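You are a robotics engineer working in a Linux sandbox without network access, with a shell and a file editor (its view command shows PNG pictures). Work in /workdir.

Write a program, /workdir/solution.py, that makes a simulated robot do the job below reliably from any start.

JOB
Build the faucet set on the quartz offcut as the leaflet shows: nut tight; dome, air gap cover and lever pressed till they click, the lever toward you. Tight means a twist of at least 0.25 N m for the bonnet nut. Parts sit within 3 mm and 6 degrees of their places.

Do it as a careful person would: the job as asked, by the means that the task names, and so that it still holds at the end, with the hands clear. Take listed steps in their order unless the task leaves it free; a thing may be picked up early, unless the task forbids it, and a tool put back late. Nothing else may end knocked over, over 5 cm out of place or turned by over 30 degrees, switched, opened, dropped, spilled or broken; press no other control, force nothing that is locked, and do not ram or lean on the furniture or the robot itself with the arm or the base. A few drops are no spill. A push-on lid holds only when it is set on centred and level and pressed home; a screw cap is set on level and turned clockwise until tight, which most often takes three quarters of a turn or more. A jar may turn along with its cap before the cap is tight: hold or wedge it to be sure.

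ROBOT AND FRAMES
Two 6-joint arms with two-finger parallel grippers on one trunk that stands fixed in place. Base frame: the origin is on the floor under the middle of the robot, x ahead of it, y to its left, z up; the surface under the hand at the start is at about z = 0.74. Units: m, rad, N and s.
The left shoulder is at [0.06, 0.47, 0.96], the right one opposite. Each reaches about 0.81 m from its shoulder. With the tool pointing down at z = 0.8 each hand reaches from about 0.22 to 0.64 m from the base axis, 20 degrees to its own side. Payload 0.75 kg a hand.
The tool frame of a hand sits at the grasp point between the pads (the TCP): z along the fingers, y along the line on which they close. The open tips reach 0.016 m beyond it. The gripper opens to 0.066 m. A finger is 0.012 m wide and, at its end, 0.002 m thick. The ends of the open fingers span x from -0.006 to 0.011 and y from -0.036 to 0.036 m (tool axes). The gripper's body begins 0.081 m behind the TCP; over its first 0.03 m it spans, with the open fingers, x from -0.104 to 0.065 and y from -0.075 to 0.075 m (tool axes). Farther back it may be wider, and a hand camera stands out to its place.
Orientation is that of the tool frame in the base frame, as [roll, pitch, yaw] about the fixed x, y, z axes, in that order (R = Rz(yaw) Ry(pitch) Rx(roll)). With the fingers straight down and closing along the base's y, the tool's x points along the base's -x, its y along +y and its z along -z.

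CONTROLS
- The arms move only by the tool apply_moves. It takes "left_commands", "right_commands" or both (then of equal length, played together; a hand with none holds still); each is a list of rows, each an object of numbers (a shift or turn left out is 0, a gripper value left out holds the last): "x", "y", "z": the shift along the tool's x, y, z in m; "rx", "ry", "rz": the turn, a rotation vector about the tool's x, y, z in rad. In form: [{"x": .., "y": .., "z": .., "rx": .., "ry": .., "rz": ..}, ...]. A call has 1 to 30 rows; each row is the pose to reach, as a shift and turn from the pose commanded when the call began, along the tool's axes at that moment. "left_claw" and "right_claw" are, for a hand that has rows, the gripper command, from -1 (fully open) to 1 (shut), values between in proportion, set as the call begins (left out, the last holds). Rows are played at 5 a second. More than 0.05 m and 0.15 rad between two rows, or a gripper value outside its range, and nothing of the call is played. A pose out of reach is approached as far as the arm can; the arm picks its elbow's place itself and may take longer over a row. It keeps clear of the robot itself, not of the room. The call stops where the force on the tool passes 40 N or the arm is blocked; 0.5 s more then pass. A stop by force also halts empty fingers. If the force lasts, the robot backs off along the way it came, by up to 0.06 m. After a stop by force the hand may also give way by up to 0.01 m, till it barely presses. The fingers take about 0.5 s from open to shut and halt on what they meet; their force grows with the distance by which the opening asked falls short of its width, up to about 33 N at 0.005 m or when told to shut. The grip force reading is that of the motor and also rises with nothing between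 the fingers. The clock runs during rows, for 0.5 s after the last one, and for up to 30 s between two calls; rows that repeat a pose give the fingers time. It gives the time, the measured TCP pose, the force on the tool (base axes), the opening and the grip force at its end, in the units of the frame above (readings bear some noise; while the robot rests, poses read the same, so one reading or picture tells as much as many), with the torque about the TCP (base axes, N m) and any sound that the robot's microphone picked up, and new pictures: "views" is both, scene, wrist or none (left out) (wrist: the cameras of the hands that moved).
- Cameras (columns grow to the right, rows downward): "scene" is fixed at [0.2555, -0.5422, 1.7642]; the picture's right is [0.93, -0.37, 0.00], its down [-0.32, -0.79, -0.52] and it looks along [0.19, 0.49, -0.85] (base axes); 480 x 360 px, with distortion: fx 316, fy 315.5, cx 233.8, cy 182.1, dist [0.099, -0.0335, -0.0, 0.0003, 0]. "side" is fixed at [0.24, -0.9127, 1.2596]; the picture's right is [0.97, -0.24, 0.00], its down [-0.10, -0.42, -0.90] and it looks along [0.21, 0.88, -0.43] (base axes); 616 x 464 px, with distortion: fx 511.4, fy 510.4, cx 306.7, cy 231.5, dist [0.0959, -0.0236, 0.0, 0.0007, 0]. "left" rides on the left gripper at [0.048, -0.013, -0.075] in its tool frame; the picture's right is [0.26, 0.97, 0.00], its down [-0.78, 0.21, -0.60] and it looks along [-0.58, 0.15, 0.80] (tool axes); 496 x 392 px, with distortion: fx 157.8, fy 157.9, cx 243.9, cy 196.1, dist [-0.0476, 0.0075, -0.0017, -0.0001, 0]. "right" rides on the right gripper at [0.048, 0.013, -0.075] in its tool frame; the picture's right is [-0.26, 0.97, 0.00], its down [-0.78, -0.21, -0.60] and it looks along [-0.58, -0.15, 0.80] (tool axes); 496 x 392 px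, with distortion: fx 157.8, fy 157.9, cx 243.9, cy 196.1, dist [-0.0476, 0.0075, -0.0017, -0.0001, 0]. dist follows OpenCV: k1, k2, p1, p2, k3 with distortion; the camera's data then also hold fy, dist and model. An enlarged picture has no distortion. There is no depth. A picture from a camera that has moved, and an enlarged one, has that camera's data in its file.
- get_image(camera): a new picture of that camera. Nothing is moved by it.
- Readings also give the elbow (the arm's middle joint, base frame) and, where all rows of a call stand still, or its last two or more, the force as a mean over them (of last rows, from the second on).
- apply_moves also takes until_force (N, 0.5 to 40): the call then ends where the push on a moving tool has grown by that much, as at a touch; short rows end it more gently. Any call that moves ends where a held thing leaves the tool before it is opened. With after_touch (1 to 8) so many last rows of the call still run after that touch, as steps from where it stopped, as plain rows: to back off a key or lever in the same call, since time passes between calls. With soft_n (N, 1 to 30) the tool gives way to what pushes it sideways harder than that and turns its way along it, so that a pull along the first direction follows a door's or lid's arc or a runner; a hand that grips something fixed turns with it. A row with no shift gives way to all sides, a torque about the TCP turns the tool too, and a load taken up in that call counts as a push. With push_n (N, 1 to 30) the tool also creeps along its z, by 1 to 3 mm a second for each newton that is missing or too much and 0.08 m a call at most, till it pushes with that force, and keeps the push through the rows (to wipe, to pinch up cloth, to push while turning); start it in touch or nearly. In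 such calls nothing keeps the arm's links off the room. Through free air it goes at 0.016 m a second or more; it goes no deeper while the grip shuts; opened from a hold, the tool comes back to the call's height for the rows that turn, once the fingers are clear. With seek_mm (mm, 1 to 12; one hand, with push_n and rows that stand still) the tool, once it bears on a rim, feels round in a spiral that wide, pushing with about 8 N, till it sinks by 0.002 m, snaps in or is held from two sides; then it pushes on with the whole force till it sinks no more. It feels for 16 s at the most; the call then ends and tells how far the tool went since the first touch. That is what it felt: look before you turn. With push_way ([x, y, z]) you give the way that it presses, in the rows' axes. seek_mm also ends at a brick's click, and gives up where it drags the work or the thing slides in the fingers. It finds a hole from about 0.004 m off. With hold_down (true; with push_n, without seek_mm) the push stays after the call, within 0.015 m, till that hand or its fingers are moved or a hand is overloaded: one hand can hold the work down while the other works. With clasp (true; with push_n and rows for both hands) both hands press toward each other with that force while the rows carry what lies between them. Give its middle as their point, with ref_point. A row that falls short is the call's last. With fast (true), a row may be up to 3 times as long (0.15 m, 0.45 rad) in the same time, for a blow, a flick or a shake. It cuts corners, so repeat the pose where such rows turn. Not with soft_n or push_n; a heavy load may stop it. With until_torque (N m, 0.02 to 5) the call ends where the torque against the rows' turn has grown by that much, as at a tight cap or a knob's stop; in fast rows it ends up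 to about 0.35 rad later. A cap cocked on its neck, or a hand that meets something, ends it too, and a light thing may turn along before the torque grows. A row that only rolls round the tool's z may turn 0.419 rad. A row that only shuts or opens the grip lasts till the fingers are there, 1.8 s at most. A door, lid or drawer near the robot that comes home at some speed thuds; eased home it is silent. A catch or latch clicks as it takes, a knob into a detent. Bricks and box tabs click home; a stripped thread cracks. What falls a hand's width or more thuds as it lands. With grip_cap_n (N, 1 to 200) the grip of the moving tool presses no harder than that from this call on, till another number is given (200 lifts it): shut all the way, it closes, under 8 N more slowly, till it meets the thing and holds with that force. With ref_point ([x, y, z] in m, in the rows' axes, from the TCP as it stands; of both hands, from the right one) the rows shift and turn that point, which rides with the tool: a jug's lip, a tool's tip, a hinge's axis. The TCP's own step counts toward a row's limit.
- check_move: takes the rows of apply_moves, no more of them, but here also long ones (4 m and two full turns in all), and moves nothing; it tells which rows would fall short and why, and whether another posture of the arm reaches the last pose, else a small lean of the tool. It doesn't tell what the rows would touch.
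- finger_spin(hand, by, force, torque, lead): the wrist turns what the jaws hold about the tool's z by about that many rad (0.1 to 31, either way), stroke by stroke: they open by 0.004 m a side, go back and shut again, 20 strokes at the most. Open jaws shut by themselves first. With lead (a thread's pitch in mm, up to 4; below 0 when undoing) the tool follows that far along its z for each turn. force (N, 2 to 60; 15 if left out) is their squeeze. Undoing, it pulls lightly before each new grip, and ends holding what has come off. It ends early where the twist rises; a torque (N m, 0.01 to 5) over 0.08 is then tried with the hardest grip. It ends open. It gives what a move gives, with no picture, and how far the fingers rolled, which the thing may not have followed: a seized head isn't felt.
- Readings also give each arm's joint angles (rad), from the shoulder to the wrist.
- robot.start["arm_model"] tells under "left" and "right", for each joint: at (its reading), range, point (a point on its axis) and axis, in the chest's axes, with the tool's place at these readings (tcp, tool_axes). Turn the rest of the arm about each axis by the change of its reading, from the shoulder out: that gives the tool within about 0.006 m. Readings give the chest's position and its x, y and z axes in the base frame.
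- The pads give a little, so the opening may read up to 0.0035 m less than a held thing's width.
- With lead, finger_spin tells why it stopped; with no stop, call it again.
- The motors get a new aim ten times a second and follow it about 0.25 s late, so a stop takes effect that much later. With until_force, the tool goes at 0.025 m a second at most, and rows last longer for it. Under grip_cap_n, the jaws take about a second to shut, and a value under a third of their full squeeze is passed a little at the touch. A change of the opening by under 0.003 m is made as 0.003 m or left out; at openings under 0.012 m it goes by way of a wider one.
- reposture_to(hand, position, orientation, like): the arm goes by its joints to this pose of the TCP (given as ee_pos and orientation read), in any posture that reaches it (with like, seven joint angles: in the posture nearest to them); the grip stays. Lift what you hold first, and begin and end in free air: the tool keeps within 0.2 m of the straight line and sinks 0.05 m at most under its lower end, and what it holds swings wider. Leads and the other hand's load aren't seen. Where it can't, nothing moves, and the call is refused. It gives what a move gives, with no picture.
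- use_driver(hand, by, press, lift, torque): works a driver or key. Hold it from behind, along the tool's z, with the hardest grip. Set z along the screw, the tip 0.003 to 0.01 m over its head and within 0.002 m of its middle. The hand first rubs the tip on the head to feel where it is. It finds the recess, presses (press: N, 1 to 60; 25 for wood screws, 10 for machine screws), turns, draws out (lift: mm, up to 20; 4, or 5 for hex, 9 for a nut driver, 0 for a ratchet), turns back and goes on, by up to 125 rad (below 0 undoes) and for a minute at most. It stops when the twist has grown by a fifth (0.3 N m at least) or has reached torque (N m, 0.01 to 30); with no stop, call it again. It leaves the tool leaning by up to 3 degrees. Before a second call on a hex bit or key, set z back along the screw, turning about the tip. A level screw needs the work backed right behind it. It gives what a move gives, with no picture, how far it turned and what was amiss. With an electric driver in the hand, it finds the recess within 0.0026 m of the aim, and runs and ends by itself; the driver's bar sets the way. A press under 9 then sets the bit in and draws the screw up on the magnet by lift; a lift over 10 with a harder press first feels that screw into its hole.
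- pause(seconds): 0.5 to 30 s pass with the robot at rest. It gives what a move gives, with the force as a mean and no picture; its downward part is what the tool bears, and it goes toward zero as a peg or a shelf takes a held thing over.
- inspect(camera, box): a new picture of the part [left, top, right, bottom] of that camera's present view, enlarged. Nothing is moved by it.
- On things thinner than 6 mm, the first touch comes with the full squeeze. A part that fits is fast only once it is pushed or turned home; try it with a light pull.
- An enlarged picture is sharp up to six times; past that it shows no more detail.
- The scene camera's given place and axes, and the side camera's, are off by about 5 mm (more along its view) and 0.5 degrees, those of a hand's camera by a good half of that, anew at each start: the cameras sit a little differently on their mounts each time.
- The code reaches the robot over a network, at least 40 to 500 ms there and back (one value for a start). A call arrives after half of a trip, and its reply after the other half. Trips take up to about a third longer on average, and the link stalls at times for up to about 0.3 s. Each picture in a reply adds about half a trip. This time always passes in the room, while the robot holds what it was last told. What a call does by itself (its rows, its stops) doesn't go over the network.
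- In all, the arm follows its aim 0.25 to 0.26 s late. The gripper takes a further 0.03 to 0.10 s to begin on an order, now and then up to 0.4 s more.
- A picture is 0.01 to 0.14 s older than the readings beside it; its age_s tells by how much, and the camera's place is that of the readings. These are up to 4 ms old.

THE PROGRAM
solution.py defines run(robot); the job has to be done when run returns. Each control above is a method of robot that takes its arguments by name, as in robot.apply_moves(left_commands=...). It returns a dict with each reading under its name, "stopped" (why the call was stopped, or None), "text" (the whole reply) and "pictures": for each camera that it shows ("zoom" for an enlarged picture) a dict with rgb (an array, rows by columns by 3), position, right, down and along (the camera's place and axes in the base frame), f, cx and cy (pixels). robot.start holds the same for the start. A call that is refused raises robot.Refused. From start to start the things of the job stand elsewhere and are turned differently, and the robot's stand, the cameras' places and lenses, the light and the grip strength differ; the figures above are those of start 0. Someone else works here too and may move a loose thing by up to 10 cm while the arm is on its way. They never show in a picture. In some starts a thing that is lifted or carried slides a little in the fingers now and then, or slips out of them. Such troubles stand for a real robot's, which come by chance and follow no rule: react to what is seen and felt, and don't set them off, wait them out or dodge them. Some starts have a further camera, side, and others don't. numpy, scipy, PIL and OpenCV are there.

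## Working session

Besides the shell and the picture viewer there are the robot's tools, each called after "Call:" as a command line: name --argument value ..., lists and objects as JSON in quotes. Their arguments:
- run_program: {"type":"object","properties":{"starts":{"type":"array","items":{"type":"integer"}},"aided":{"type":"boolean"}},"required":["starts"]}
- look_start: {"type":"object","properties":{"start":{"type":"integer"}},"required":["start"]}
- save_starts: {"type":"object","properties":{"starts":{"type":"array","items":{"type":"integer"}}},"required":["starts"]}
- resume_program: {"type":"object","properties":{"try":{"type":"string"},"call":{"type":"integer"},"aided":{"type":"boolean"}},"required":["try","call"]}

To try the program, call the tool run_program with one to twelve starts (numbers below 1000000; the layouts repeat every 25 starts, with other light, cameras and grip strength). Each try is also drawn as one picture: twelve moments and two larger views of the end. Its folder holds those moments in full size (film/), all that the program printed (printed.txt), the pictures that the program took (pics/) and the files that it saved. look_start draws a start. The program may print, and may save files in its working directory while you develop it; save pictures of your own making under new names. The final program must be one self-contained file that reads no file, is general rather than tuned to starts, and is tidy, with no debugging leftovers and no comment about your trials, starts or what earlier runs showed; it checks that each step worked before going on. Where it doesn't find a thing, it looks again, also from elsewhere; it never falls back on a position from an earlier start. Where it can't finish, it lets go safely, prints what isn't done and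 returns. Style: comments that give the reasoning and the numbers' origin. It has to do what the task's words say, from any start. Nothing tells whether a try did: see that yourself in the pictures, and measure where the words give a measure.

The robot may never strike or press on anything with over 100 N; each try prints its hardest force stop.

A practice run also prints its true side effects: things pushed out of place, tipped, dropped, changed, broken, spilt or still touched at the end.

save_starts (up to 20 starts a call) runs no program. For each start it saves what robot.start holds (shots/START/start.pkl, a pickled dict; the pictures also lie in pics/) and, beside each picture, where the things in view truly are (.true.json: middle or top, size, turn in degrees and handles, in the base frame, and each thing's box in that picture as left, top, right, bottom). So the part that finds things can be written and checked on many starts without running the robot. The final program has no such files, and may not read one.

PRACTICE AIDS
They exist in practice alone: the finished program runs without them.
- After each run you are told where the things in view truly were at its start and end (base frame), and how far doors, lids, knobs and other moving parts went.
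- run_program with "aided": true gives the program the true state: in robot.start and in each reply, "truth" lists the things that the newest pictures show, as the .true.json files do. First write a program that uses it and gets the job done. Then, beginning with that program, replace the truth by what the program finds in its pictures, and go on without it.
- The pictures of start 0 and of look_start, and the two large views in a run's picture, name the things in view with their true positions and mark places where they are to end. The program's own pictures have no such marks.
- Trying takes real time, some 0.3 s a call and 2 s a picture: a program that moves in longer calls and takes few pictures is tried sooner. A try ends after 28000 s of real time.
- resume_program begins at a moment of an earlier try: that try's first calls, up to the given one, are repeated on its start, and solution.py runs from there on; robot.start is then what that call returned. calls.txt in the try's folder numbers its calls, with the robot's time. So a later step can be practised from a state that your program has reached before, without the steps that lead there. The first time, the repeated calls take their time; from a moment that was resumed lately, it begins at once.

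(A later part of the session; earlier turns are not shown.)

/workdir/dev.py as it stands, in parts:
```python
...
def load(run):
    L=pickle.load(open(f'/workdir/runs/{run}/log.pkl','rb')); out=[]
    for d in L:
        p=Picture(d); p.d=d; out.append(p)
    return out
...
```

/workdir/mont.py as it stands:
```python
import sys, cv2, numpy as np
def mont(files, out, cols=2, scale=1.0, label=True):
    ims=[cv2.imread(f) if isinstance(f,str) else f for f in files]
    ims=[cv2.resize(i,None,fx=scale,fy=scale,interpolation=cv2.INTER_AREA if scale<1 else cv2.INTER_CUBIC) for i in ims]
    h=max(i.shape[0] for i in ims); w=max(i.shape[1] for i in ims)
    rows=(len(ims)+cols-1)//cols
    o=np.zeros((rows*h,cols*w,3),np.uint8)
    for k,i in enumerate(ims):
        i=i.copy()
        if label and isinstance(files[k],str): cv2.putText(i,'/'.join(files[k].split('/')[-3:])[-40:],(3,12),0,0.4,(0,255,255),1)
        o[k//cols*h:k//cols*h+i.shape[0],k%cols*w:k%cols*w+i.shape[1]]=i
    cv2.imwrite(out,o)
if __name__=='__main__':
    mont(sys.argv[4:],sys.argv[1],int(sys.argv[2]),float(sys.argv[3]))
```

```bash
cd /workdir && cat src/a_geometry.py src/e_arm.py
```

```text
from collections import namedtuple
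from functools import lru_cache
from itertools import islice

import cv2
import numpy as np
from scipy.spatial import ConvexHull, cKDTree
from scipy.spatial.transform import Rotation

MM = 0.001
DEG = np.pi / 180
X, Y, Z = np.eye(3)
IDENTITY = np.eye(4)


class Trouble(Exception):
    """A step didn't work out."""


# ----------------------------------------------------------------------------
# Poses: 4x4 matrices, in metres
# ----------------------------------------------------------------------------

def rot(vector):
    vector = np.asarray(vector, float)
    return Rotation.from_rotvec(vector.reshape(-1, 3)).as_matrix().reshape(vector.shape + (3,))


def spin(axis, angles):
    """Turns by any number of angles about one unit axis."""
    angles, K = np.asarray(angles)[..., None, None], np.cross(np.eye(3), axis)
    return np.eye(3) + np.sin(angles) * K + (1 - np.cos(angles)) * (K @ K)


def rotvec(R):
    return Rotation.from_matrix(R[..., :3, :3]).as_rotvec()


def pose(p=(0, 0, 0), R=np.eye(3)):
    T = np.zeros(np.broadcast_shapes(np.shape(p)[:-1], np.shape(R)[:-2]) + (4, 4))
    T[..., :3, :3], T[..., :3, 3], T[..., 3, 3] = R, p, 1
    return T


def inverse(T):
    R = T[..., :3, :3].swapaxes(-1, -2)
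    return pose(-(R @ T[..., :3, 3:])[..., 0], R)


def apply(T, points):
    return np.asarray(points) @ T[:3, :3].T + T[:3, 3]


def moved(T, shift=(0, 0, 0), turn=(0, 0, 0)):
    """T shifted, and turned about its own origin, both along the outer axes."""
    return pose(T[..., :3, 3] + shift, rot(turn) @ T[..., :3, :3])


def orbit(T, point, turn):
    """T turned about a point, by a rotation vector."""
    return pose(point, rot(turn)) @ pose(-np.asarray(point)) @ T


def difference(A, B):
    """The shift and turn that bring B to A, as six numbers."""
    return np.r_[A[:3, 3] - B[:3, 3], rotvec(A[:3, :3] @ B[:3, :3].T)]


def norm(v):
    return np.linalg.norm(v, axis=-1)


def unit(v):
    v = np.asarray(v, float)
    return v / np.maximum(norm(v)[..., None], 1e-12)


def wrap(angle):
    return (angle + np.pi) % (2 * np.pi) - np.pi


def bearing(v):
    return np.arctan2(v[..., 1], v[..., 0])


def swing(a, b):
    """The smallest turn, as a rotation vector, that brings direction a to b."""
    axis = np.cross(a, b)
    if norm(axis) < 1e-9:
        return np.pi * unit(np.cross(a, [0.6, 0.8, 0.1])) * (np.dot(a, b) < 0)
    return unit(axis) * np.arctan2(norm(axis), np.dot(a, b))


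def angle_between(a, b):
    return np.arccos(np.clip(np.sum(unit(a) * unit(b), -1), -1, 1))




# ----------------------------------------------------------------------------
# An arm's kinematics, in a frame at its shoulder. The joints are waist,
# shoulder, elbow, forearm roll, wrist pitch and tool roll, with the right
# arm's signs for both arms.
# ----------------------------------------------------------------------------

# From robot.start["arm_model"]: the upper arm runs 0.3 m with a 0.06 m crank.
UPPER, CRANK, FOREARM, HAND = np.hypot(0.3, 0.06), np.arctan2(0.06, 0.3), 0.3, 0.1997
# Joint stiffness (N m a rad), from the lag and the force read in pressing on the table.
STIFFNESS = np.array([43.0, 265, 227, 78, 37, 10.4])
PARKED = np.array([0, -0.45, 1.95, 0, 1.5, 0])      # straight ahead, drawn in, fingers down


def links(q):
    """For joint angles (..., 6): the joints' points and axes, and the tool's pose."""
    waist = spin(Z, q[..., 0])
    fore = waist @ spin(Y, q[..., 1] + q[..., 2])
    rolled = fore @ spin(Z, q[..., 3])
    hand = rolled @ spin(Y, q[..., 4]) @ spin(Z, q[..., 5])
    elbow = UPPER * (waist @ spin(Y, q[..., 1] + CRANK))[..., 2]
    wrist = elbow + FOREARM * fore[..., 2]
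    points = [0 * elbow, 0 * elbow, elbow, wrist, wrist, wrist]
    axes = [waist[..., 2], waist[..., 1], waist[..., 1], fore[..., 2], rolled[..., 1], hand[..., 2]]
    return np.stack(points, -2), np.stack(axes, -2), pose(wrist + HAND * hand[..., 2], hand)


def angles(T):
    """Joint angles for tool poses (..., 4, 4), elbow up and wrist bent down."""
    wrist = T[..., :3, 3] - HAND * T[..., :3, 2]
    bend = np.arccos(np.clip((norm(wrist) ** 2 - UPPER ** 2 - FOREARM ** 2) / (2 * UPPER * FOREARM), -1, 1))
    lean = np.arctan2(norm(wrist[..., :2]), wrist[..., 2]) - np.arctan2(
        FOREARM * np.sin(bend), UPPER + FOREARM * np.cos(bend))
    M = (spin(Z, bearing(wrist)) @ spin(Y, lean + bend)).swapaxes(-1, -2) @ T[..., :3, :3]
    return np.stack([bearing(wrist), lean - CRANK, bend + CRANK, bearing(M[..., 2]),
                     np.arccos(np.clip(M[..., 2, 2], -1, 1)), np.arctan2(M[..., 2, 1], -M[..., 2, 0])], -1)


def pointing(azimuth, tilt, roll=0.0):
    """The tool's axes with the fingers leaning from straight down toward an azimuth."""
    return spin(Z, azimuth) @ spin(Y, np.pi - np.asarray(tilt)) @ spin(Z, roll)


def leverage(q):
    """Each joint's torque (N m) from the arm's weight, taken as 0.8 kg at the
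    elbow, at the wrist and in the middle of the hand."""
    points, axes, T = links(q)
    wrist = points[..., 3, :]
    torque = np.zeros(q.shape)
    for place, joints in (points[..., 2, :], 2), (wrist, 3), ((wrist + T[..., :3, 3]) / 2, 5):
        torque[..., :joints] += np.sum(axes * np.cross(place[..., None, :] - points, -7.85 * Z), -1)[..., :joints]
    return torque


def awkwardness(q):
    """A cost for postures: nothing in the easy range, endless out of bounds.

    The bounds keep 0.1 rad inside the joints' ranges, and away from the
    stretched elbow and the straight wrist, where the arm moves erratically.
    """
    low, easy_low = np.array([[-1.6, -1.2, 0.68, -2.6, 0.22, -2.95], [-1.4, -0.9, 1.05, -1.2, 0.55, -2.5]])
    high, easy_high = np.array([[1.6, 1.12, 2.75, 2.6, 2.09, 2.95], [1.4, 0.95, 2.4, 1.2, 1.85, 2.5]])
    excess = np.maximum(np.maximum((easy_low - q) / (easy_low - low), (q - easy_high) / (high - easy_high)), 0)
    return np.where(excess.max(-1) > 1, np.inf, (excess ** 2).sum(-1))


# ----------------------------------------------------------------------------
# An arm. All poses outside this class are in the slab's frame.
# ----------------------------------------------------------------------------

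class Arm:
    """One arm, moved by its joint angles.

    Two kinds of error are taken out here. The readings are off the truth by
    what `terms` holds, which is found from pictures of the slab and of the
    fingertips. And each joint lags behind its aim, by an amount that depends
    on the way it last moved.
    """

    # The terms: the shoulder's place and turn; offsets of the five joints after
    # the waist; sag of four joints (rad a N m); the camera's shift and turn on
    # its mount. Their spreads follow the task's figures for these errors.
    SPREAD = np.r_[0.1, 0.1, 0.01, 0.004, 0.004, 0.2, 0.008, 0.008, 0.045, 0.045, 0.045,
                   0.0005, 0.0012, 0.003, 0.005, [0.003] * 3, [0.005] * 3]

    def __init__(self, robot, side):
        self.robot, self.side = robot, side
        start = robot.start
        self.root = pose(np.add(start["chest position"], start["arm_model"][side]["point"][1]))
        self.lens, self.clicks = start["pictures"][side], 0
        self.take(start)
        self.mount = inverse(self.root @ self.read) @ Picture(self.lens).T
        self.palm = palm(np.sign(self.mount[1, 3]))
        self.aim, self.spring, self.grip = self.read, np.zeros(6), WIDEST
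        self.sightings, self.tips = [], None
        self.assume(IDENTITY)

    def take(self, reply):
        self.reply = reply
        self.read = inverse(self.root) @ pose(
            reply[self.side + "_ee_pos"], Rotation.from_euler("xyz", reply[self.side + "_orientation"]).as_matrix())
        self.q, self.width = angles(self.read), reply[self.side + "_width"]
        self.clicks += "snap" in str(reply.get("heard"))

    @property
    def parked(self):
        return np.abs(self.q - PARKED).max() < 0.1

    # Calibration

    def assume(self, slab):
        """Starts the calibration from a rough pose of the slab in the base frame."""
        self.expected = np.r_[difference(inverse(slab) @ self.root, IDENTITY), np.zeros(15)]
        self.terms, self.sightings = self.expected, []
        self.covariance = np.diag(self.SPREAD ** 2)

    def reframe(self, slab):
        """Takes a new pose of the slab for the frame."""
        change = np.r_[difference(inverse(slab) @ self.base, IDENTITY) - self.terms[:6], np.zeros(15)]
        self.terms, self.expected = self.terms + change, self.expected + change

    @property
    def base(self):
        return pose(self.terms[:3], rot(self.terms[3:6]))

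    @staticmethod
    def slack(q, terms):
        """True joint angles less those read."""
        return np.r_[0, terms[6:11]] + np.r_[0, terms[11:15], 0] * leverage(q)

    def tool(self, q=None, terms=None):
        """Where the tool truly is at these readings."""
        q, terms = self.q if q is None else q, self.terms if terms is None else terms
        return pose(terms[:3], rot(terms[3:6])) @ links(q + self.slack(q, terms))[2]

    def seat(self, terms):
        """The camera in the tool's frame."""
        return moved(self.mount, terms[15:18], terms[18:])

    def camera(self, q=None):
        return self.tool(q) @ self.seat(self.terms)

    def joints(self, T):
        """The readings at which the tool truly is at T."""
        true = angles(inverse(self.base) @ T)
        return true - self.slack(true - self.slack(true, self.terms), self.terms)

    def learn(self, picture, T, information, tips=False):
        """Adds a fitted pose of the slab (or of the fingertips) and solves for the terms anew."""
        # What the terms leave unexplained: about 0.4 mm and 0.1 degrees at the camera.
        lever = np.eye(6)
        lever[:3, 3:] = np.cross(np.eye(3), T[:3, 3] - picture.eye).T
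        covariance = np.linalg.inv(information) + lever @ np.linalg.inv(doubt(0.4 * MM, 0.002)) @ lever.T
        sighting = picture.q, inverse(picture.T) @ T, np.linalg.cholesky(np.linalg.inv(covariance)).T
        if tips:
            self.tips = sighting
        else:
            self.sightings.append(sighting)

        def misfits(terms):
            rows = [self.tips[2] @ difference(self.seat(terms) @ self.tips[1], IDENTITY)]
            if self.sightings:
                q, seen, scale = map(np.array, zip(*self.sightings))
                slab = self.tool(q, terms) @ self.seat(terms) @ seen
                rows.extend((scale @ np.hstack([slab[:, :3, 3], rotvec(slab)])[..., None])[..., 0])
            return np.array(rows)

        prior = np.diag(self.SPREAD ** -2.0)
        for robust in False, False, True, True:
            misfit = misfits(self.terms)
            J = np.array([(misfits(self.terms + 1e-6 * e) - misfit).ravel() / 1e-6 for e in np.eye(21)]).T
            # A picture that was fitted wrongly loses its say.
            weight = np.repeat(1 / (1 + robust * (norm(misfit) / 4) ** 4), 6)
            self.covariance = np.linalg.inv(prior + J.T @ (weight[:, None] * J))
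            self.terms = self.terms - self.covariance @ (J.T @ (weight * misfit.ravel())
                                                         + prior @ (self.terms - self.expected))

    # Moving

    @staticmethod
    def lag(q, way):
        """Aim less reading for joints that have just moved the given way (rad):
        friction and uncompensated weight, measured over moves in free air."""
        torque = leverage(q)
        half = np.array([0.003, 0.007, 0.010, 0.004, 0.0045, 0.007]) + np.abs(torque) * [0, 0.0005, 0, 0, 0, 0]
        return way * half - torque * [0, 0.0021, 0.002, 0, 0.003, 0]

    def synchronise(self):
        """Makes the commanded pose, from which all rows count, a known one."""
        self.aim, self.spring = self.read, np.zeros(6)
        T = self.root @ self.aim
        self.take(self.robot.reposture_to(hand=self.side, position=T[:3, 3].tolist(),
                                          orientation=Rotation.from_matrix(T[:3, :3]).as_euler("xyz").tolist()))

    def play(self, aims, opening=None, may_stop=False, **options):
        """Plays commanded tool poses as rows."""
        if opening is not None:
            self.grip = opening
            options[self.side + "_claw"] = float(np.clip(1 - 2 * opening / WIDEST, -1, 1))
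        for first in range(0, len(aims), 30):
            batch = aims[first:first + 30]
            rows = inverse(self.aim) @ batch
            options[self.side + "_commands"] = [dict(zip(("x", "y", "z", "rx", "ry", "rz"), row)) for row in
                                                np.hstack([rows[:, :3, 3], rotvec(rows)]).tolist()]
            self.take(self.robot.apply_moves(**options))
            # After a stop the robot takes the measured pose for the commanded one.
            self.aim = batch[-1]
            if self.reply["stopped"]:
                self.aim, self.spring = self.read, np.zeros(6)
                if may_stop:
                    return
                raise Trouble(self.reply["stopped"])

    def follow(self, corners, speed=0.2, force=(0, 0, 0), rest=0, **options):
        """Goes through the given readings, along straight lines in joint space.

        The joints are springs: aiming past a pose by just their deflections
        gives the tool a chosen force there (N) without tipping it.
        """
        q, aim = self.q, angles(self.aim)
        # More than twice the friction is a push on something, which isn't to build up.
        lag, path = np.clip(aim - q - self.spring, self.lag(q, -2), self.lag(q, 2)), []
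        for corner in corners:
            step = corner - q
            way = np.sign(step)
            # A joint that already pulls harder than expected keeps its pull over
            # a small step; one that hardly has to move isn't reversed.
            gap = self.lag(corner, way) - lag
            lag = lag + gap * np.clip(np.abs(step) / np.where(gap * way > 0, 0.0015, 0.04), 0, 1)
            self.spring = self.deflection(corner, force)
            goal = corner + lag + self.spring
            probe = links(np.linspace(aim, goal, 9))[2]
            turns = norm(rotvec(inverse(probe[:-1]) @ probe[1:]))
            # Five rows a second; a row may turn 0.15 rad.
            count = 8 * max(norm(np.diff(probe[:, :3, 3], axis=0)).max() * 5 / speed, turns.max() / min(0.13, speed))
            path.extend(np.linspace(aim, goal, 1 + max(1, int(np.ceil(count))))[1:])
            q, aim = corner, goal
        self.play(links(np.array(path + [aim] * rest))[2], **options)

    def bear(self, force):
        """Presses down on what the tool touches. No joint is meant to move, so
        none is pulled against its friction, which would count toward the 40 N stop."""
        self.spring = self.deflection(self.q, -force * Z)
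        aim, goal = angles(self.aim), self.q + self.lag(self.q, 0) + self.spring
        rows = 2 + int(norm(difference(links(goal)[2], self.aim) * [1, 1, 1, 0.1, 0.1, 0.1]) / 0.012)
        self.play(links(np.vstack([np.linspace(aim, goal, rows)[1:], goal]))[2], may_stop=True)

    def deflection(self, q, force):
        points, axes, T = links(q)
        return np.cross(axes, apply(T, PAD) - points) @ (force @ self.base[:3, :3]) / STIFFNESS

    def line(self, T):
        """Readings along the straight way from here to T, a centimetre or 6 degrees apart."""
        here = self.tool()
        way = difference(T, here)
        steps = np.linspace(0, 1, 2 + int(max(norm(way[:3]) / 0.01, norm(way[3:]) / 0.1)))[1:, None]
        return self.joints(moved(here, steps * way[:3], steps * way[3:]))

    def settle(self, T, within=1 * MM, tries=5):
        """Repeats a move till the tool is at T; upright, twice the error is allowed."""
        for _ in range(tries):
            if norm(difference(T, self.tool()) * [1, 1, 0.5, 0.05, 0.05, 0.05]) < within:
                return True
            self.follow([self.joints(T)], speed=0.04, rest=1)
        return False

    def set_grip(self, opening, rows=3, **options):
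        self.play(np.array([self.aim] * rows), opening, **options)

    # Seeing

    def find_tips(self):
        """Ties the camera to the open fingertips."""
        picture = self.look(apply(self.tool(), [3 * MM, 0, 5 * MM]), 0.04)
        picture.T, picture.scene = self.mount, []
        T, information = fit([picture], TIPS, IDENTITY, doubt(3 * MM, 0.005), (16, 10, 6, 3, 1.5))
        note("tips", picture, [(TIPS, T)], support=picture.support(TIPS, T), off=difference(T, IDENTITY) * 1000)
        self.learn(picture, T, information, tips=True)

    def look(self, point, radius):
        """An enlarged picture round a point, posed by the calibration."""
        x = apply(inverse(self.camera()), point)
        flat = x[:2] / max(x[2], 0.01)
        k1, k2 = self.lens["dist"][:2]
        square = min(flat @ flat, 4)
        size = np.array(self.lens["rgb"].shape[1::-1])
        middle = flat * (1 + k1 * square + k2 * square ** 2) * self.lens["f"] + [self.lens["cx"], self.lens["cy"]]
        # Past six times there is no more detail.
        half = size * np.clip(radius / norm(x) * (1 + square) ** 0.75 * self.lens["f"] / size[1], 1 / 12, 1 / 2)
        middle = np.clip(middle, half, size - half)
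        box = np.r_[middle - half, middle + half].round().astype(int).tolist()
        picture = Picture(self.robot.inspect(camera=self.side, box=box)["pictures"]["zoom"])
        # The joints creep on at rest, so the picture's own place is the latest reading.
        self.read = pose((inverse(self.root) @ picture.T @ inverse(self.mount))[:3, 3], self.read[:3, :3])
        picture.q = self.q = angles(self.read)
        picture.T = self.camera()
        picture.scene = [(fingers(round(self.width / MM)), self.tool())]
        return picture
```

```bash
cd /workdir && cat dev.py x/dbg.py x/r8.py mk.py && python3 -c "
import pickle,collections,re
o=pickle.load(open('runs/017_start2/map.pkl','rb'))
print(len(o))
c=collections.Counter((s,re.sub(r'[-\d.]+','N',r)[:200]) for s,_,_,r in o)
for k,v in c.most_common(12): print(v,k)
"
```

```text
import glob,pickle,sys,time,json
for _f in sorted(glob.glob('/workdir/src/*.py')):
    exec(compile(open(_f).read(),_f,'exec'))
from mont import mont
SHAPES = {id(v): k for k, v in list(globals().items()) if isinstance(v, Shape)}
VERB=[0]
def note(tag,picture=None,items=(),**v):
    if VERB[0]: print(tag,v)
np.set_printoptions(precision=3,suppress=True,linewidth=200)
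def draw(pic,items,scale=2,text='',im=None,crop=None):
    im=cv2.resize(cv2.cvtColor(pic.rgb,cv2.COLOR_RGB2BGR),None,fx=scale,fy=scale,interpolation=cv2.INTER_CUBIC)
    cols=[(0,0,255),(0,255,0),(255,0,255),(255,255,0),(0,160,255),(255,0,0)]
    for k,(sh,T) in enumerate(items):
        _,px,nr,w,_=pic.contour(sh,T,limit=3000)
        for u in (px+0.5)*scale-0.5: cv2.circle(im,(int(u[0]*8),int(u[1]*8)),6,cols[k%6],-1,cv2.LINE_AA,3)
    if text: cv2.putText(im,text,(3,14),0,0.5,(0,255,255),1)
    return im
def load(run):
    L=pickle.load(open(f'/workdir/runs/{run}/log.pkl','rb')); out=[]
    for d in L:
        p=Picture(d); p.d=d; out.append(p)
    return out
def grid(pic,O,U,V,ur,vr,ppm=8,text=''):
    """picture resampled on the plane O+uU+vV (mm), with a grid"""
    u=np.arange(ur[0],ur[1],1/ppm); v=np.arange(vr[1],vr[0],-1/ppm)
    P=O+MM*(u[None,:,None]*U+v[:,None,None]*V)
    im=cv2.remap(cv2.cvtColor(pic.rgb,cv2.COLOR_RGB2BGR),pic.project(P).astype(np.float32),None,cv2.INTER_CUBIC); o=im.copy()
    for a in range(int(np.ceil(ur[0]/5))*5,int(ur[1]),5):
        x=int(round((a-ur[0])*ppm)); cv2.line(o,(x,0),(x,im.shape[0]),(0,0,255) if a%10==0 else (255,128,0),1)
    for a in range(int(np.ceil(vr[0]/5))*5,int(vr[1]),5):
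        y=int(round((vr[1]-a)*ppm)); cv2.line(o,(0,y),(im.shape[1],y),(0,0,255) if a%10==0 else (255,128,0),1)
    im=cv2.addWeighted(im,0.7,o,0.3,0)
    for a in range(int(np.ceil(ur[0]/10))*10,int(ur[1]),10): cv2.putText(im,str(a),(int((a-ur[0])*ppm)+1,im.shape[0]-3),0,0.35,(0,255,255),1)
    for a in range(int(np.ceil(vr[0]/10))*10,int(vr[1]),10): cv2.putText(im,str(a),(1,int((vr[1]-a)*ppm)-1),0,0.35,(0,255,255),1)
    cv2.putText(im,text,(30,12),0,0.45,(0,255,255),1)
    return im
from scipy.spatial import cKDTree
def coarse(pic,sh,T,reach=30,step=2):
    """shift across the view that puts the contour on edges"""
    _,px,nr,w,_=pic.contour(sh,T,limit=150)
    g=np.mgrid[-reach:reach+1:step,-reach:reach+1:step].reshape(2,-1).T
    dx=cv2.GaussianBlur(pic.dx,(0,0),1.5); dy=cv2.GaussianBlur(pic.dy,(0,0),1.5)
    at=px[None]+g[:,None]; a=sample(dx,at); b=sample(dy,at)
    nx,ny=nr[None,:,0,None],nr[None,:,1,None]
    ac=norm(a*nx+b*ny); al=norm(b*nx-a*ny)
    s=((ac-al)/(ac+al+0.015)*pic.inside(at))@w
    d=g[s.argmax()]; c=apply(T,sh.middle); z=(c-pic.eye)@pic.T[:3,2]
    return moved(T,pic.T[:3,:2]@d*z/pic.f)
def shapefit(build,P,free,obs,widths=(4,3,2,1.5,1.2),sig=1.0):
    """obs: list of [pic,T,prior,T0]"""
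    P=dict(P)
    for width in widths:
        sh=build(P); pert=[]
        for k in free:
            Q=dict(P); Q[k]+=0.002; s2=build(Q)
            i=cKDTree(np.c_[s2.edges[:,:3],1e-3*(s2.edges[:,6:9]+s2.edges[:,9:12])]).query(np.c_[sh.edges[:,:3],1e-3*(sh.edges[:,6:9]+sh.edges[:,9:12])])[1]
            d=(s2.edges[i,:3]-sh.edges[:,:3])/0.002; d[norm(d)>0.01]=0; pert.append(d)
        n=len(obs); m=len(free); rowsJ=[];W=[];O=[];S=[]
        H0=np.zeros((6*n+m,)*2); g0=np.zeros(6*n+m)
        for a,(pic,T,prior,T0) in enumerate(obs):
            pts,px,nr,w,rows=pic.contour(sh,T,limit=1000)
            J=np.zeros((len(pts),6*n+m)); Jp=pic.motion(pts,nr,T[:3,3]); J[:,6*a:6*a+6]=Jp
            for b,d in enumerate(pert): J[:,6*n+b]=np.sum(Jp[:,:3]*(d[rows]@T[:3,:3].T),1)
            o,s=pic.edges_across(px,nr,int(2.5*width)+2); rowsJ.append(J);W.append(w*min(1,150/w.sum()));O.append(o);S.append(s)
            H0[6*a:6*a+6,6*a:6*a+6]=prior; g0[6*a:6*a+6]=prior@difference(T,T0)
        H0[6*n:,6*n:]=np.eye(m)/sig**2
        J,W,O,S=map(np.concatenate,(rowsJ,W,O,S)); st=np.zeros(6*n+m)
        for w in np.linspace(width,max(1,0.6*width),6):
            pull=S**2*np.exp(-0.5*((O-(J@st)[:,None])/w)**2); tot=pull.sum(1); tr=W*tot/(tot+0.12)/(0.5*w)**2
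            H=H0+J.T@(tr[:,None]*J); st=np.linalg.solve(H,J.T@(tr*(pull*O).sum(1)/(tot+1e-9))-g0)
        for a,o in enumerate(obs): o[1]=moved(o[1],st[6*a:6*a+3],st[6*a+3:6*a+6])
        for b,k in enumerate(free): P[k]+=st[6*n+b]
    sd=np.sqrt(np.diag(np.linalg.inv(H))[6*n:])
    print(' '.join(f'{k}={P[k]:.2f}({s:.2f})' for k,s in zip(free,sd)))
    return P
def hough(obs,at,rr,zr,ppm=8,text='',occl=None):
    r=np.arange(rr[0],rr[1],1/ppm*2)+1e-3; z=np.arange(zr[1],zr[0],-1/ppm*2); acc=np.zeros((len(z),len(r)))
    t=np.arange(48)*2*np.pi/48; c=np.c_[np.cos(t),np.sin(t),0*t]; tg=np.c_[-np.sin(t),np.cos(t),0*t]
    for o in obs:
        pic,T=o[:2]
        P=(np.array(at)+r[None,:,None,None]*c+z[:,None,None,None]*Z)*MM
        u=pic.project(apply(T,P)); d=unit(pic.project(apply(T,P+1e-4*tg))-u)
        a=sample(pic.dx,u); b=sample(pic.dy,u); nx,ny=d[...,1,None],-d[...,0,None]
        ac=norm(a*nx+b*ny); al=norm(b*nx-a*ny); s=np.maximum(ac-2*al,0)/(ac+0.04)*pic.inside(u)
        acc+=s.mean(-1)*min(1,pic.f/norm(apply(T,np.array(at)*MM)-pic.eye)/3000)
    from scipy.ndimage import maximum_filter
    pk=np.argwhere((acc==maximum_filter(acc,5))&(acc>0.45*acc.max())); pk=sorted(pk,key=lambda i:-acc[tuple(i)])[:14]
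    print(text,' '.join(f'({r[j]:.1f},{z[i]:.1f}:{acc[i,j]/acc.max():.2f})' for i,j in pk))
    im=cv2.resize((acc/acc.max()*255).astype(np.uint8),None,fx=2,fy=2); im=cv2.applyColorMap(im,cv2.COLORMAP_INFERNO)
    for a in range(int(np.ceil(rr[0]/5))*5,int(rr[1]),5): cv2.putText(im,'|'+str(a),(int((a-rr[0])*ppm)-1,im.shape[0]-3),0,0.35,(0,255,0),1)
    for a in range(int(np.ceil(zr[0]/5))*5,int(zr[1]),5): cv2.putText(im,'_'+str(a),(1,int((zr[1]-a)*ppm)-1),0,0.35,(0,255,0),1)
    return im
def side_grid(pic,T,at,ur,vr,ppm=8,text='',axis=Z):
    """plane through the axis, facing the camera; v is true height for points in that plane"""
    O=apply(T,np.array(at)*MM); V=T[:3,:3]@axis; U=unit(np.cross(V,pic.eye-O))
    return grid(pic,O,U,V,ur,vr,ppm,text+f' el={90-angle_between(V,pic.eye-O)/DEG:.0f}')
def readT(p):
    r=p.d['read']; cam=p.d['cam']; return pose(r[cam+'_ee_pos'],Rotation.from_euler('xyz',r[cam+'_orientation']).as_matrix())
def pack(ims,out,W=1900):
    rows=[[]]
    for i in ims:
        if sum(j.shape[1]+4 for j in rows[-1])+i.shape[1]>W: rows.append([])
        rows[-1].append(i)
    H=sum(max(i.shape[0] for i in r)+4 for r in rows); o=np.zeros((H,max(sum(j.shape[1]+4 for j in r) for r in rows),3),np.uint8); y=0
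    for r in rows:
        x=0
        for i in r: o[y:y+i.shape[0],x:x+i.shape[1]]=i; x+=i.shape[1]+4
        y+=max(i.shape[0] for i in r)+4
    cv2.imwrite(out,o)
class FakeRobot:
    def __init__(s,n): s.start=pickle.load(open(f'/workdir/shots/{n}/start.pkl','rb'))
def things(n):
    T={}
    for f in glob.glob(f'/workdir/shots/{n}/pics/*.true.json'):
        for t in json.load(open(f))['things']: T[(t['name'],tuple(t['centre']))]=t
    return list(T.values())
def truthpose(part,t,S):
    """pose in the slab frame of an upright part from a truth entry"""
    R=spin(Z,(t['yaw']+90)*DEG); c=np.array(t['centre'])-S
    return pose(c-R@part.shape.middle,R)
NAMES={'base ring':'base ring','lower bearing ring':'bearing ring','upper bearing ring':'bearing ring','spout':'swivel spout','cartridge':'faucet cartridge','nut':'bonnet nut','dome':'dome cover','lever':'faucet lever','air gap cover':'air gap cover','soap pump':'soap pump'}
def unpickle(path):
    out=[]
    with open(path,'rb') as f:
        while True:
            try: out.append(pickle.load(f))
            except EOFError: return out
def shp(n): return globals()[n] if isinstance(n,str) else fingers(n[1])
def rdir(run): return sorted(glob.glob(f'/workdir/runs/{run}*'))[0]
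def logs(run,idx=None):
    L=unpickle(rdir(run)+'/log.pkl'); out={}
    for k in (range(len(L)) if idx is None else idx):
        d=L[k]; d['rgb']=cv2.imdecode(d['jpg'],1); p=Picture(d); p.q=d['q']; p.tag=d['tag']; p.scene=[(shp(n),T) for n,T in d['scene']]; p.items=[(shp(n),T) for n,T in d['items']]; out[k]=p
    return out
def slab_of(n):
    th=things(n%25); return np.array([t for t in th if t['name']=='quartz offcut'][0]['centre'])-[0,0,.0095]
RUNS=sorted(r.split('/')[-1] for r in glob.glob('/workdir/runs/014_*'))
def runstart(run): return int(run.split('start')[-1])
def truths(run):
    st=pickle.load(open(rdir(run)+'/cp_survey.pkl','rb'))['start']; th=st['truth']; S=slab_of(runstart(run)); out={}
    for name,tn in NAMES.items():
        c=sorted([t for t in th if t['name']==tn],key=lambda t:t['centre'][1]); t=dict(c[-1 if name.startswith('upper') else 0]); t['c']=np.array(t['centre'])-S; out[name]=t
    return out
import pickle, time, os, resource
np.set_printoptions(precision=1, suppress=True, linewidth=200)
LOG = []
CALLS = [0]
SHAPES = {id(v): k for k, v in list(globals().items()) if isinstance(v, Shape)}
def fmt(v):
    if isinstance(v, (float, np.floating)): return f"{v:.2f}"
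    if isinstance(v, tuple): return "(" + " ".join(fmt(x) for x in v) + ")"
    if isinstance(v, list): return "[" + " ".join(fmt(x) for x in v) + "]"
    return str(v)
def note(tag, picture=None, items=(), **values):
    if picture is not None:
        tag = f"#{len(LOG)} " + tag
        def name(sh): return SHAPES.get(id(sh)) or ("fingers", round(sh.solids[0].corners[:, 1].min() * 2000 - 0.4))
        d = dict(tag=tag, jpg=cv2.imencode(".png", picture.rgb)[1], f=picture.f, cx=picture.centre[0], cy=picture.centre[1], position=picture.eye.copy(),
                        right=picture.T[:3, 0].copy(), down=picture.T[:3, 1].copy(), along=picture.T[:3, 2].copy(), q=getattr(picture, "q", None),
                        scene=[(name(sh), T) for sh, T in picture.scene], items=[(name(sh), T) for sh, T in items])
        with open("log.pkl", "ab") as f: pickle.dump(d, f)
        LOG.append(None)
    print(f"[{CALLS[0]}] {tag}", *(f"{k}={fmt(v)}" for k, v in values.items()), file=OUT, flush=True)
OUT = open("notes.txt", "a")
class Spy:
    def __init__(s, robot): s.robot, s.start, s.Refused, s.last = robot, robot.start, robot.Refused, robot.start
    def __getattr__(s, name):
        def call(**kw):
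            t = time.time(); r = getattr(s.robot, name)(**kw); CALLS[0] += 1
            if "clock" in r: s.last = r
            keep = {k: v for k, v in r.items() if k not in ("pictures",)}
            with open("calls.pkl", "ab") as f: pickle.dump((CALLS[0], name, kw, keep, time.time() - t), f)
            if r.get("stopped") or r.get("heard"): note("   ->", stopped=r.get("stopped"), heard=r.get("heard"))
            return r
        return call
def checkpoint(w, name):
    st = dict(arms=[{k: v for k, v in a.__dict__.items() if k not in ("robot", "palm", "reply", "lens")} for a in w.arms],
              parts=[{k: v for k, v in p.__dict__.items() if k in ("T", "mounted", "sure", "clicked")} for p in w.parts],
              leaflet=[T for _, T in w.leaflet], calls=CALLS[0])
    if not os.path.exists("start.pkl"): pickle.dump(w.robot.start, open("start.pkl", "wb"))
    pickle.dump(st, open(f"cp_{name}.pkl", "wb"))
    note("CHECKPOINT " + name, clock=w.robot.last["clock"], cpu=time.process_time(), MB=resource.getrusage(0).ru_maxrss // 1000)
def restore(cls, robot, run, name):
    st = pickle.load(open(f"/workdir/runs/{run}/cp_{name}.pkl", "rb")); spy = Spy(robot); now = robot.start
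    spy.start = pickle.load(open(f"/workdir/runs/{run}/start.pkl", "rb")); w = cls(spy)
    for a, d in zip(w.arms, st["arms"]):
        a.__dict__.update(d)
        if a.side + "_ee_pos" in now: a.take(now)
    for p, d in zip(w.parts, st["parts"]): p.__dict__.update(d)
    w.leaflet = [(LEAFLET, T) for T in st["leaflet"]]; CALLS[0] = st["calls"]
    return w
def replay_aims(w, run, upto):
    with open(f"/workdir/runs/{run}/calls.pkl", "rb") as f:
        for _ in range(upto):
            n, name, kw, r, t = pickle.load(f)
            for a in w.arms:
                if name == "reposture_to" and kw["hand"] == a.side:
                    a.aim = inverse(a.root) @ pose(kw["position"], Rotation.from_euler("xyz", kw["orientation"]).as_matrix())
                if name == "apply_moves" and a.side + "_commands" in kw:
                    row = list(kw[a.side + "_commands"][-1].values()); a.aim = a.aim @ pose(row[:3], rot(row[3:])); a.take(r)
                    if r["stopped"]: a.aim = a.read
    CALLS[0] = upto
def truth(w, name):
    return [(np.array(t["centre"]) * 1000, t["yaw"], t["tilt"]) for t in w.robot.last.get("truth", []) if name in t["name"]]
def run(robot):
    global NUT_GRIP
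    n = int(os.getcwd().split("start")[-1]); w = Hands(Spy(robot))
    which, NUT_GRIP = {125: ((4, 5, 6, 7), 8), 126: ((4, 5, 6, 7), 14), 129: ((4, 5, 6, 7), 22), 133: ((4, 5, 6, 7), 200)}.get(n, ((0, 1, 2, 3, 8, 9), 0))
    w.prepare(); checkpoint(w, "ready")
    for k in which:
        try: w.mount(w.parts[k])
        except Trouble as t: print("gave up", k, t); break
        checkpoint(w, f"done{k}")
    w.park()
import sys,glob
s=''.join(open(f).read() for f in sorted(glob.glob('/workdir/src/*.py')))
for f in sys.argv[1:]: s+='\n\n'+open(f).read()
compile(s,'solution.py','exec')
open('/workdir/solution.py','w').write(s); print(len(s.splitlines()),'lines')
620
406 ('right', 'every row is in reach')
96 ('left', 'every row is in reach')
10 ('right', "right hand would fall short: row N (row N: the arm would meet the robot's body; short by N m and N rad; no clear posture reaches the last pose from here; it does with the tool turned by [N, N, N] rad ")
6 ('right', "right hand would fall short: row N, N, N, N, N, N (row N: the arm would meet the robot's body; short by N m and N rad; no clear posture reaches the last pose from here)")
6 ('right', 'right hand would fall short: row N, N, N, N (row N: joint N at its end (N is at the shoulder); short by N m and N rad; another posture of the arm reaches the last pose)')
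5 ('right', 'right hand would fall short: row N, N (row N: joint N at its end (N is at the shoulder); short by N m and N rad; another posture of the arm reaches the last pose)')
5 ('right', "right hand would fall short: row N, N, N, N, N, N, N, N (row N: the arm would meet the robot's body; short by N m and N rad; no clear posture reaches the last pose from here)")
5 ('right', 'right hand would fall short: row N, N, N (row N: joint N at its end (N is at the shoulder); short by N m and N rad; another posture of the arm reaches the last pose)')
5 ('right', "right hand would fall short: row N, N, N (row N: the arm would meet the robot's body; short by N m and N rad; no clear posture reaches the last pose from here; it does with the tool turned by [N, N, N")
4 ('right', 'right hand would fall short: row N, N, N, N, N, N (row N: joint N at its end (N is at the shoulder); short by N m and N rad; another posture of the arm reaches the last pose)')
4 ('right', 'right hand would fall short: row N (row N: joint N at its end (N is at the shoulder); short by N m and N rad; another posture of the arm reaches the last pose)')
4 ('left', "left hand would fall short: row N, N, N, N, N, N, N (row N: the arm would meet the robot's body; short by N m and N rad; no clear posture reaches the last pose from here)")
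```

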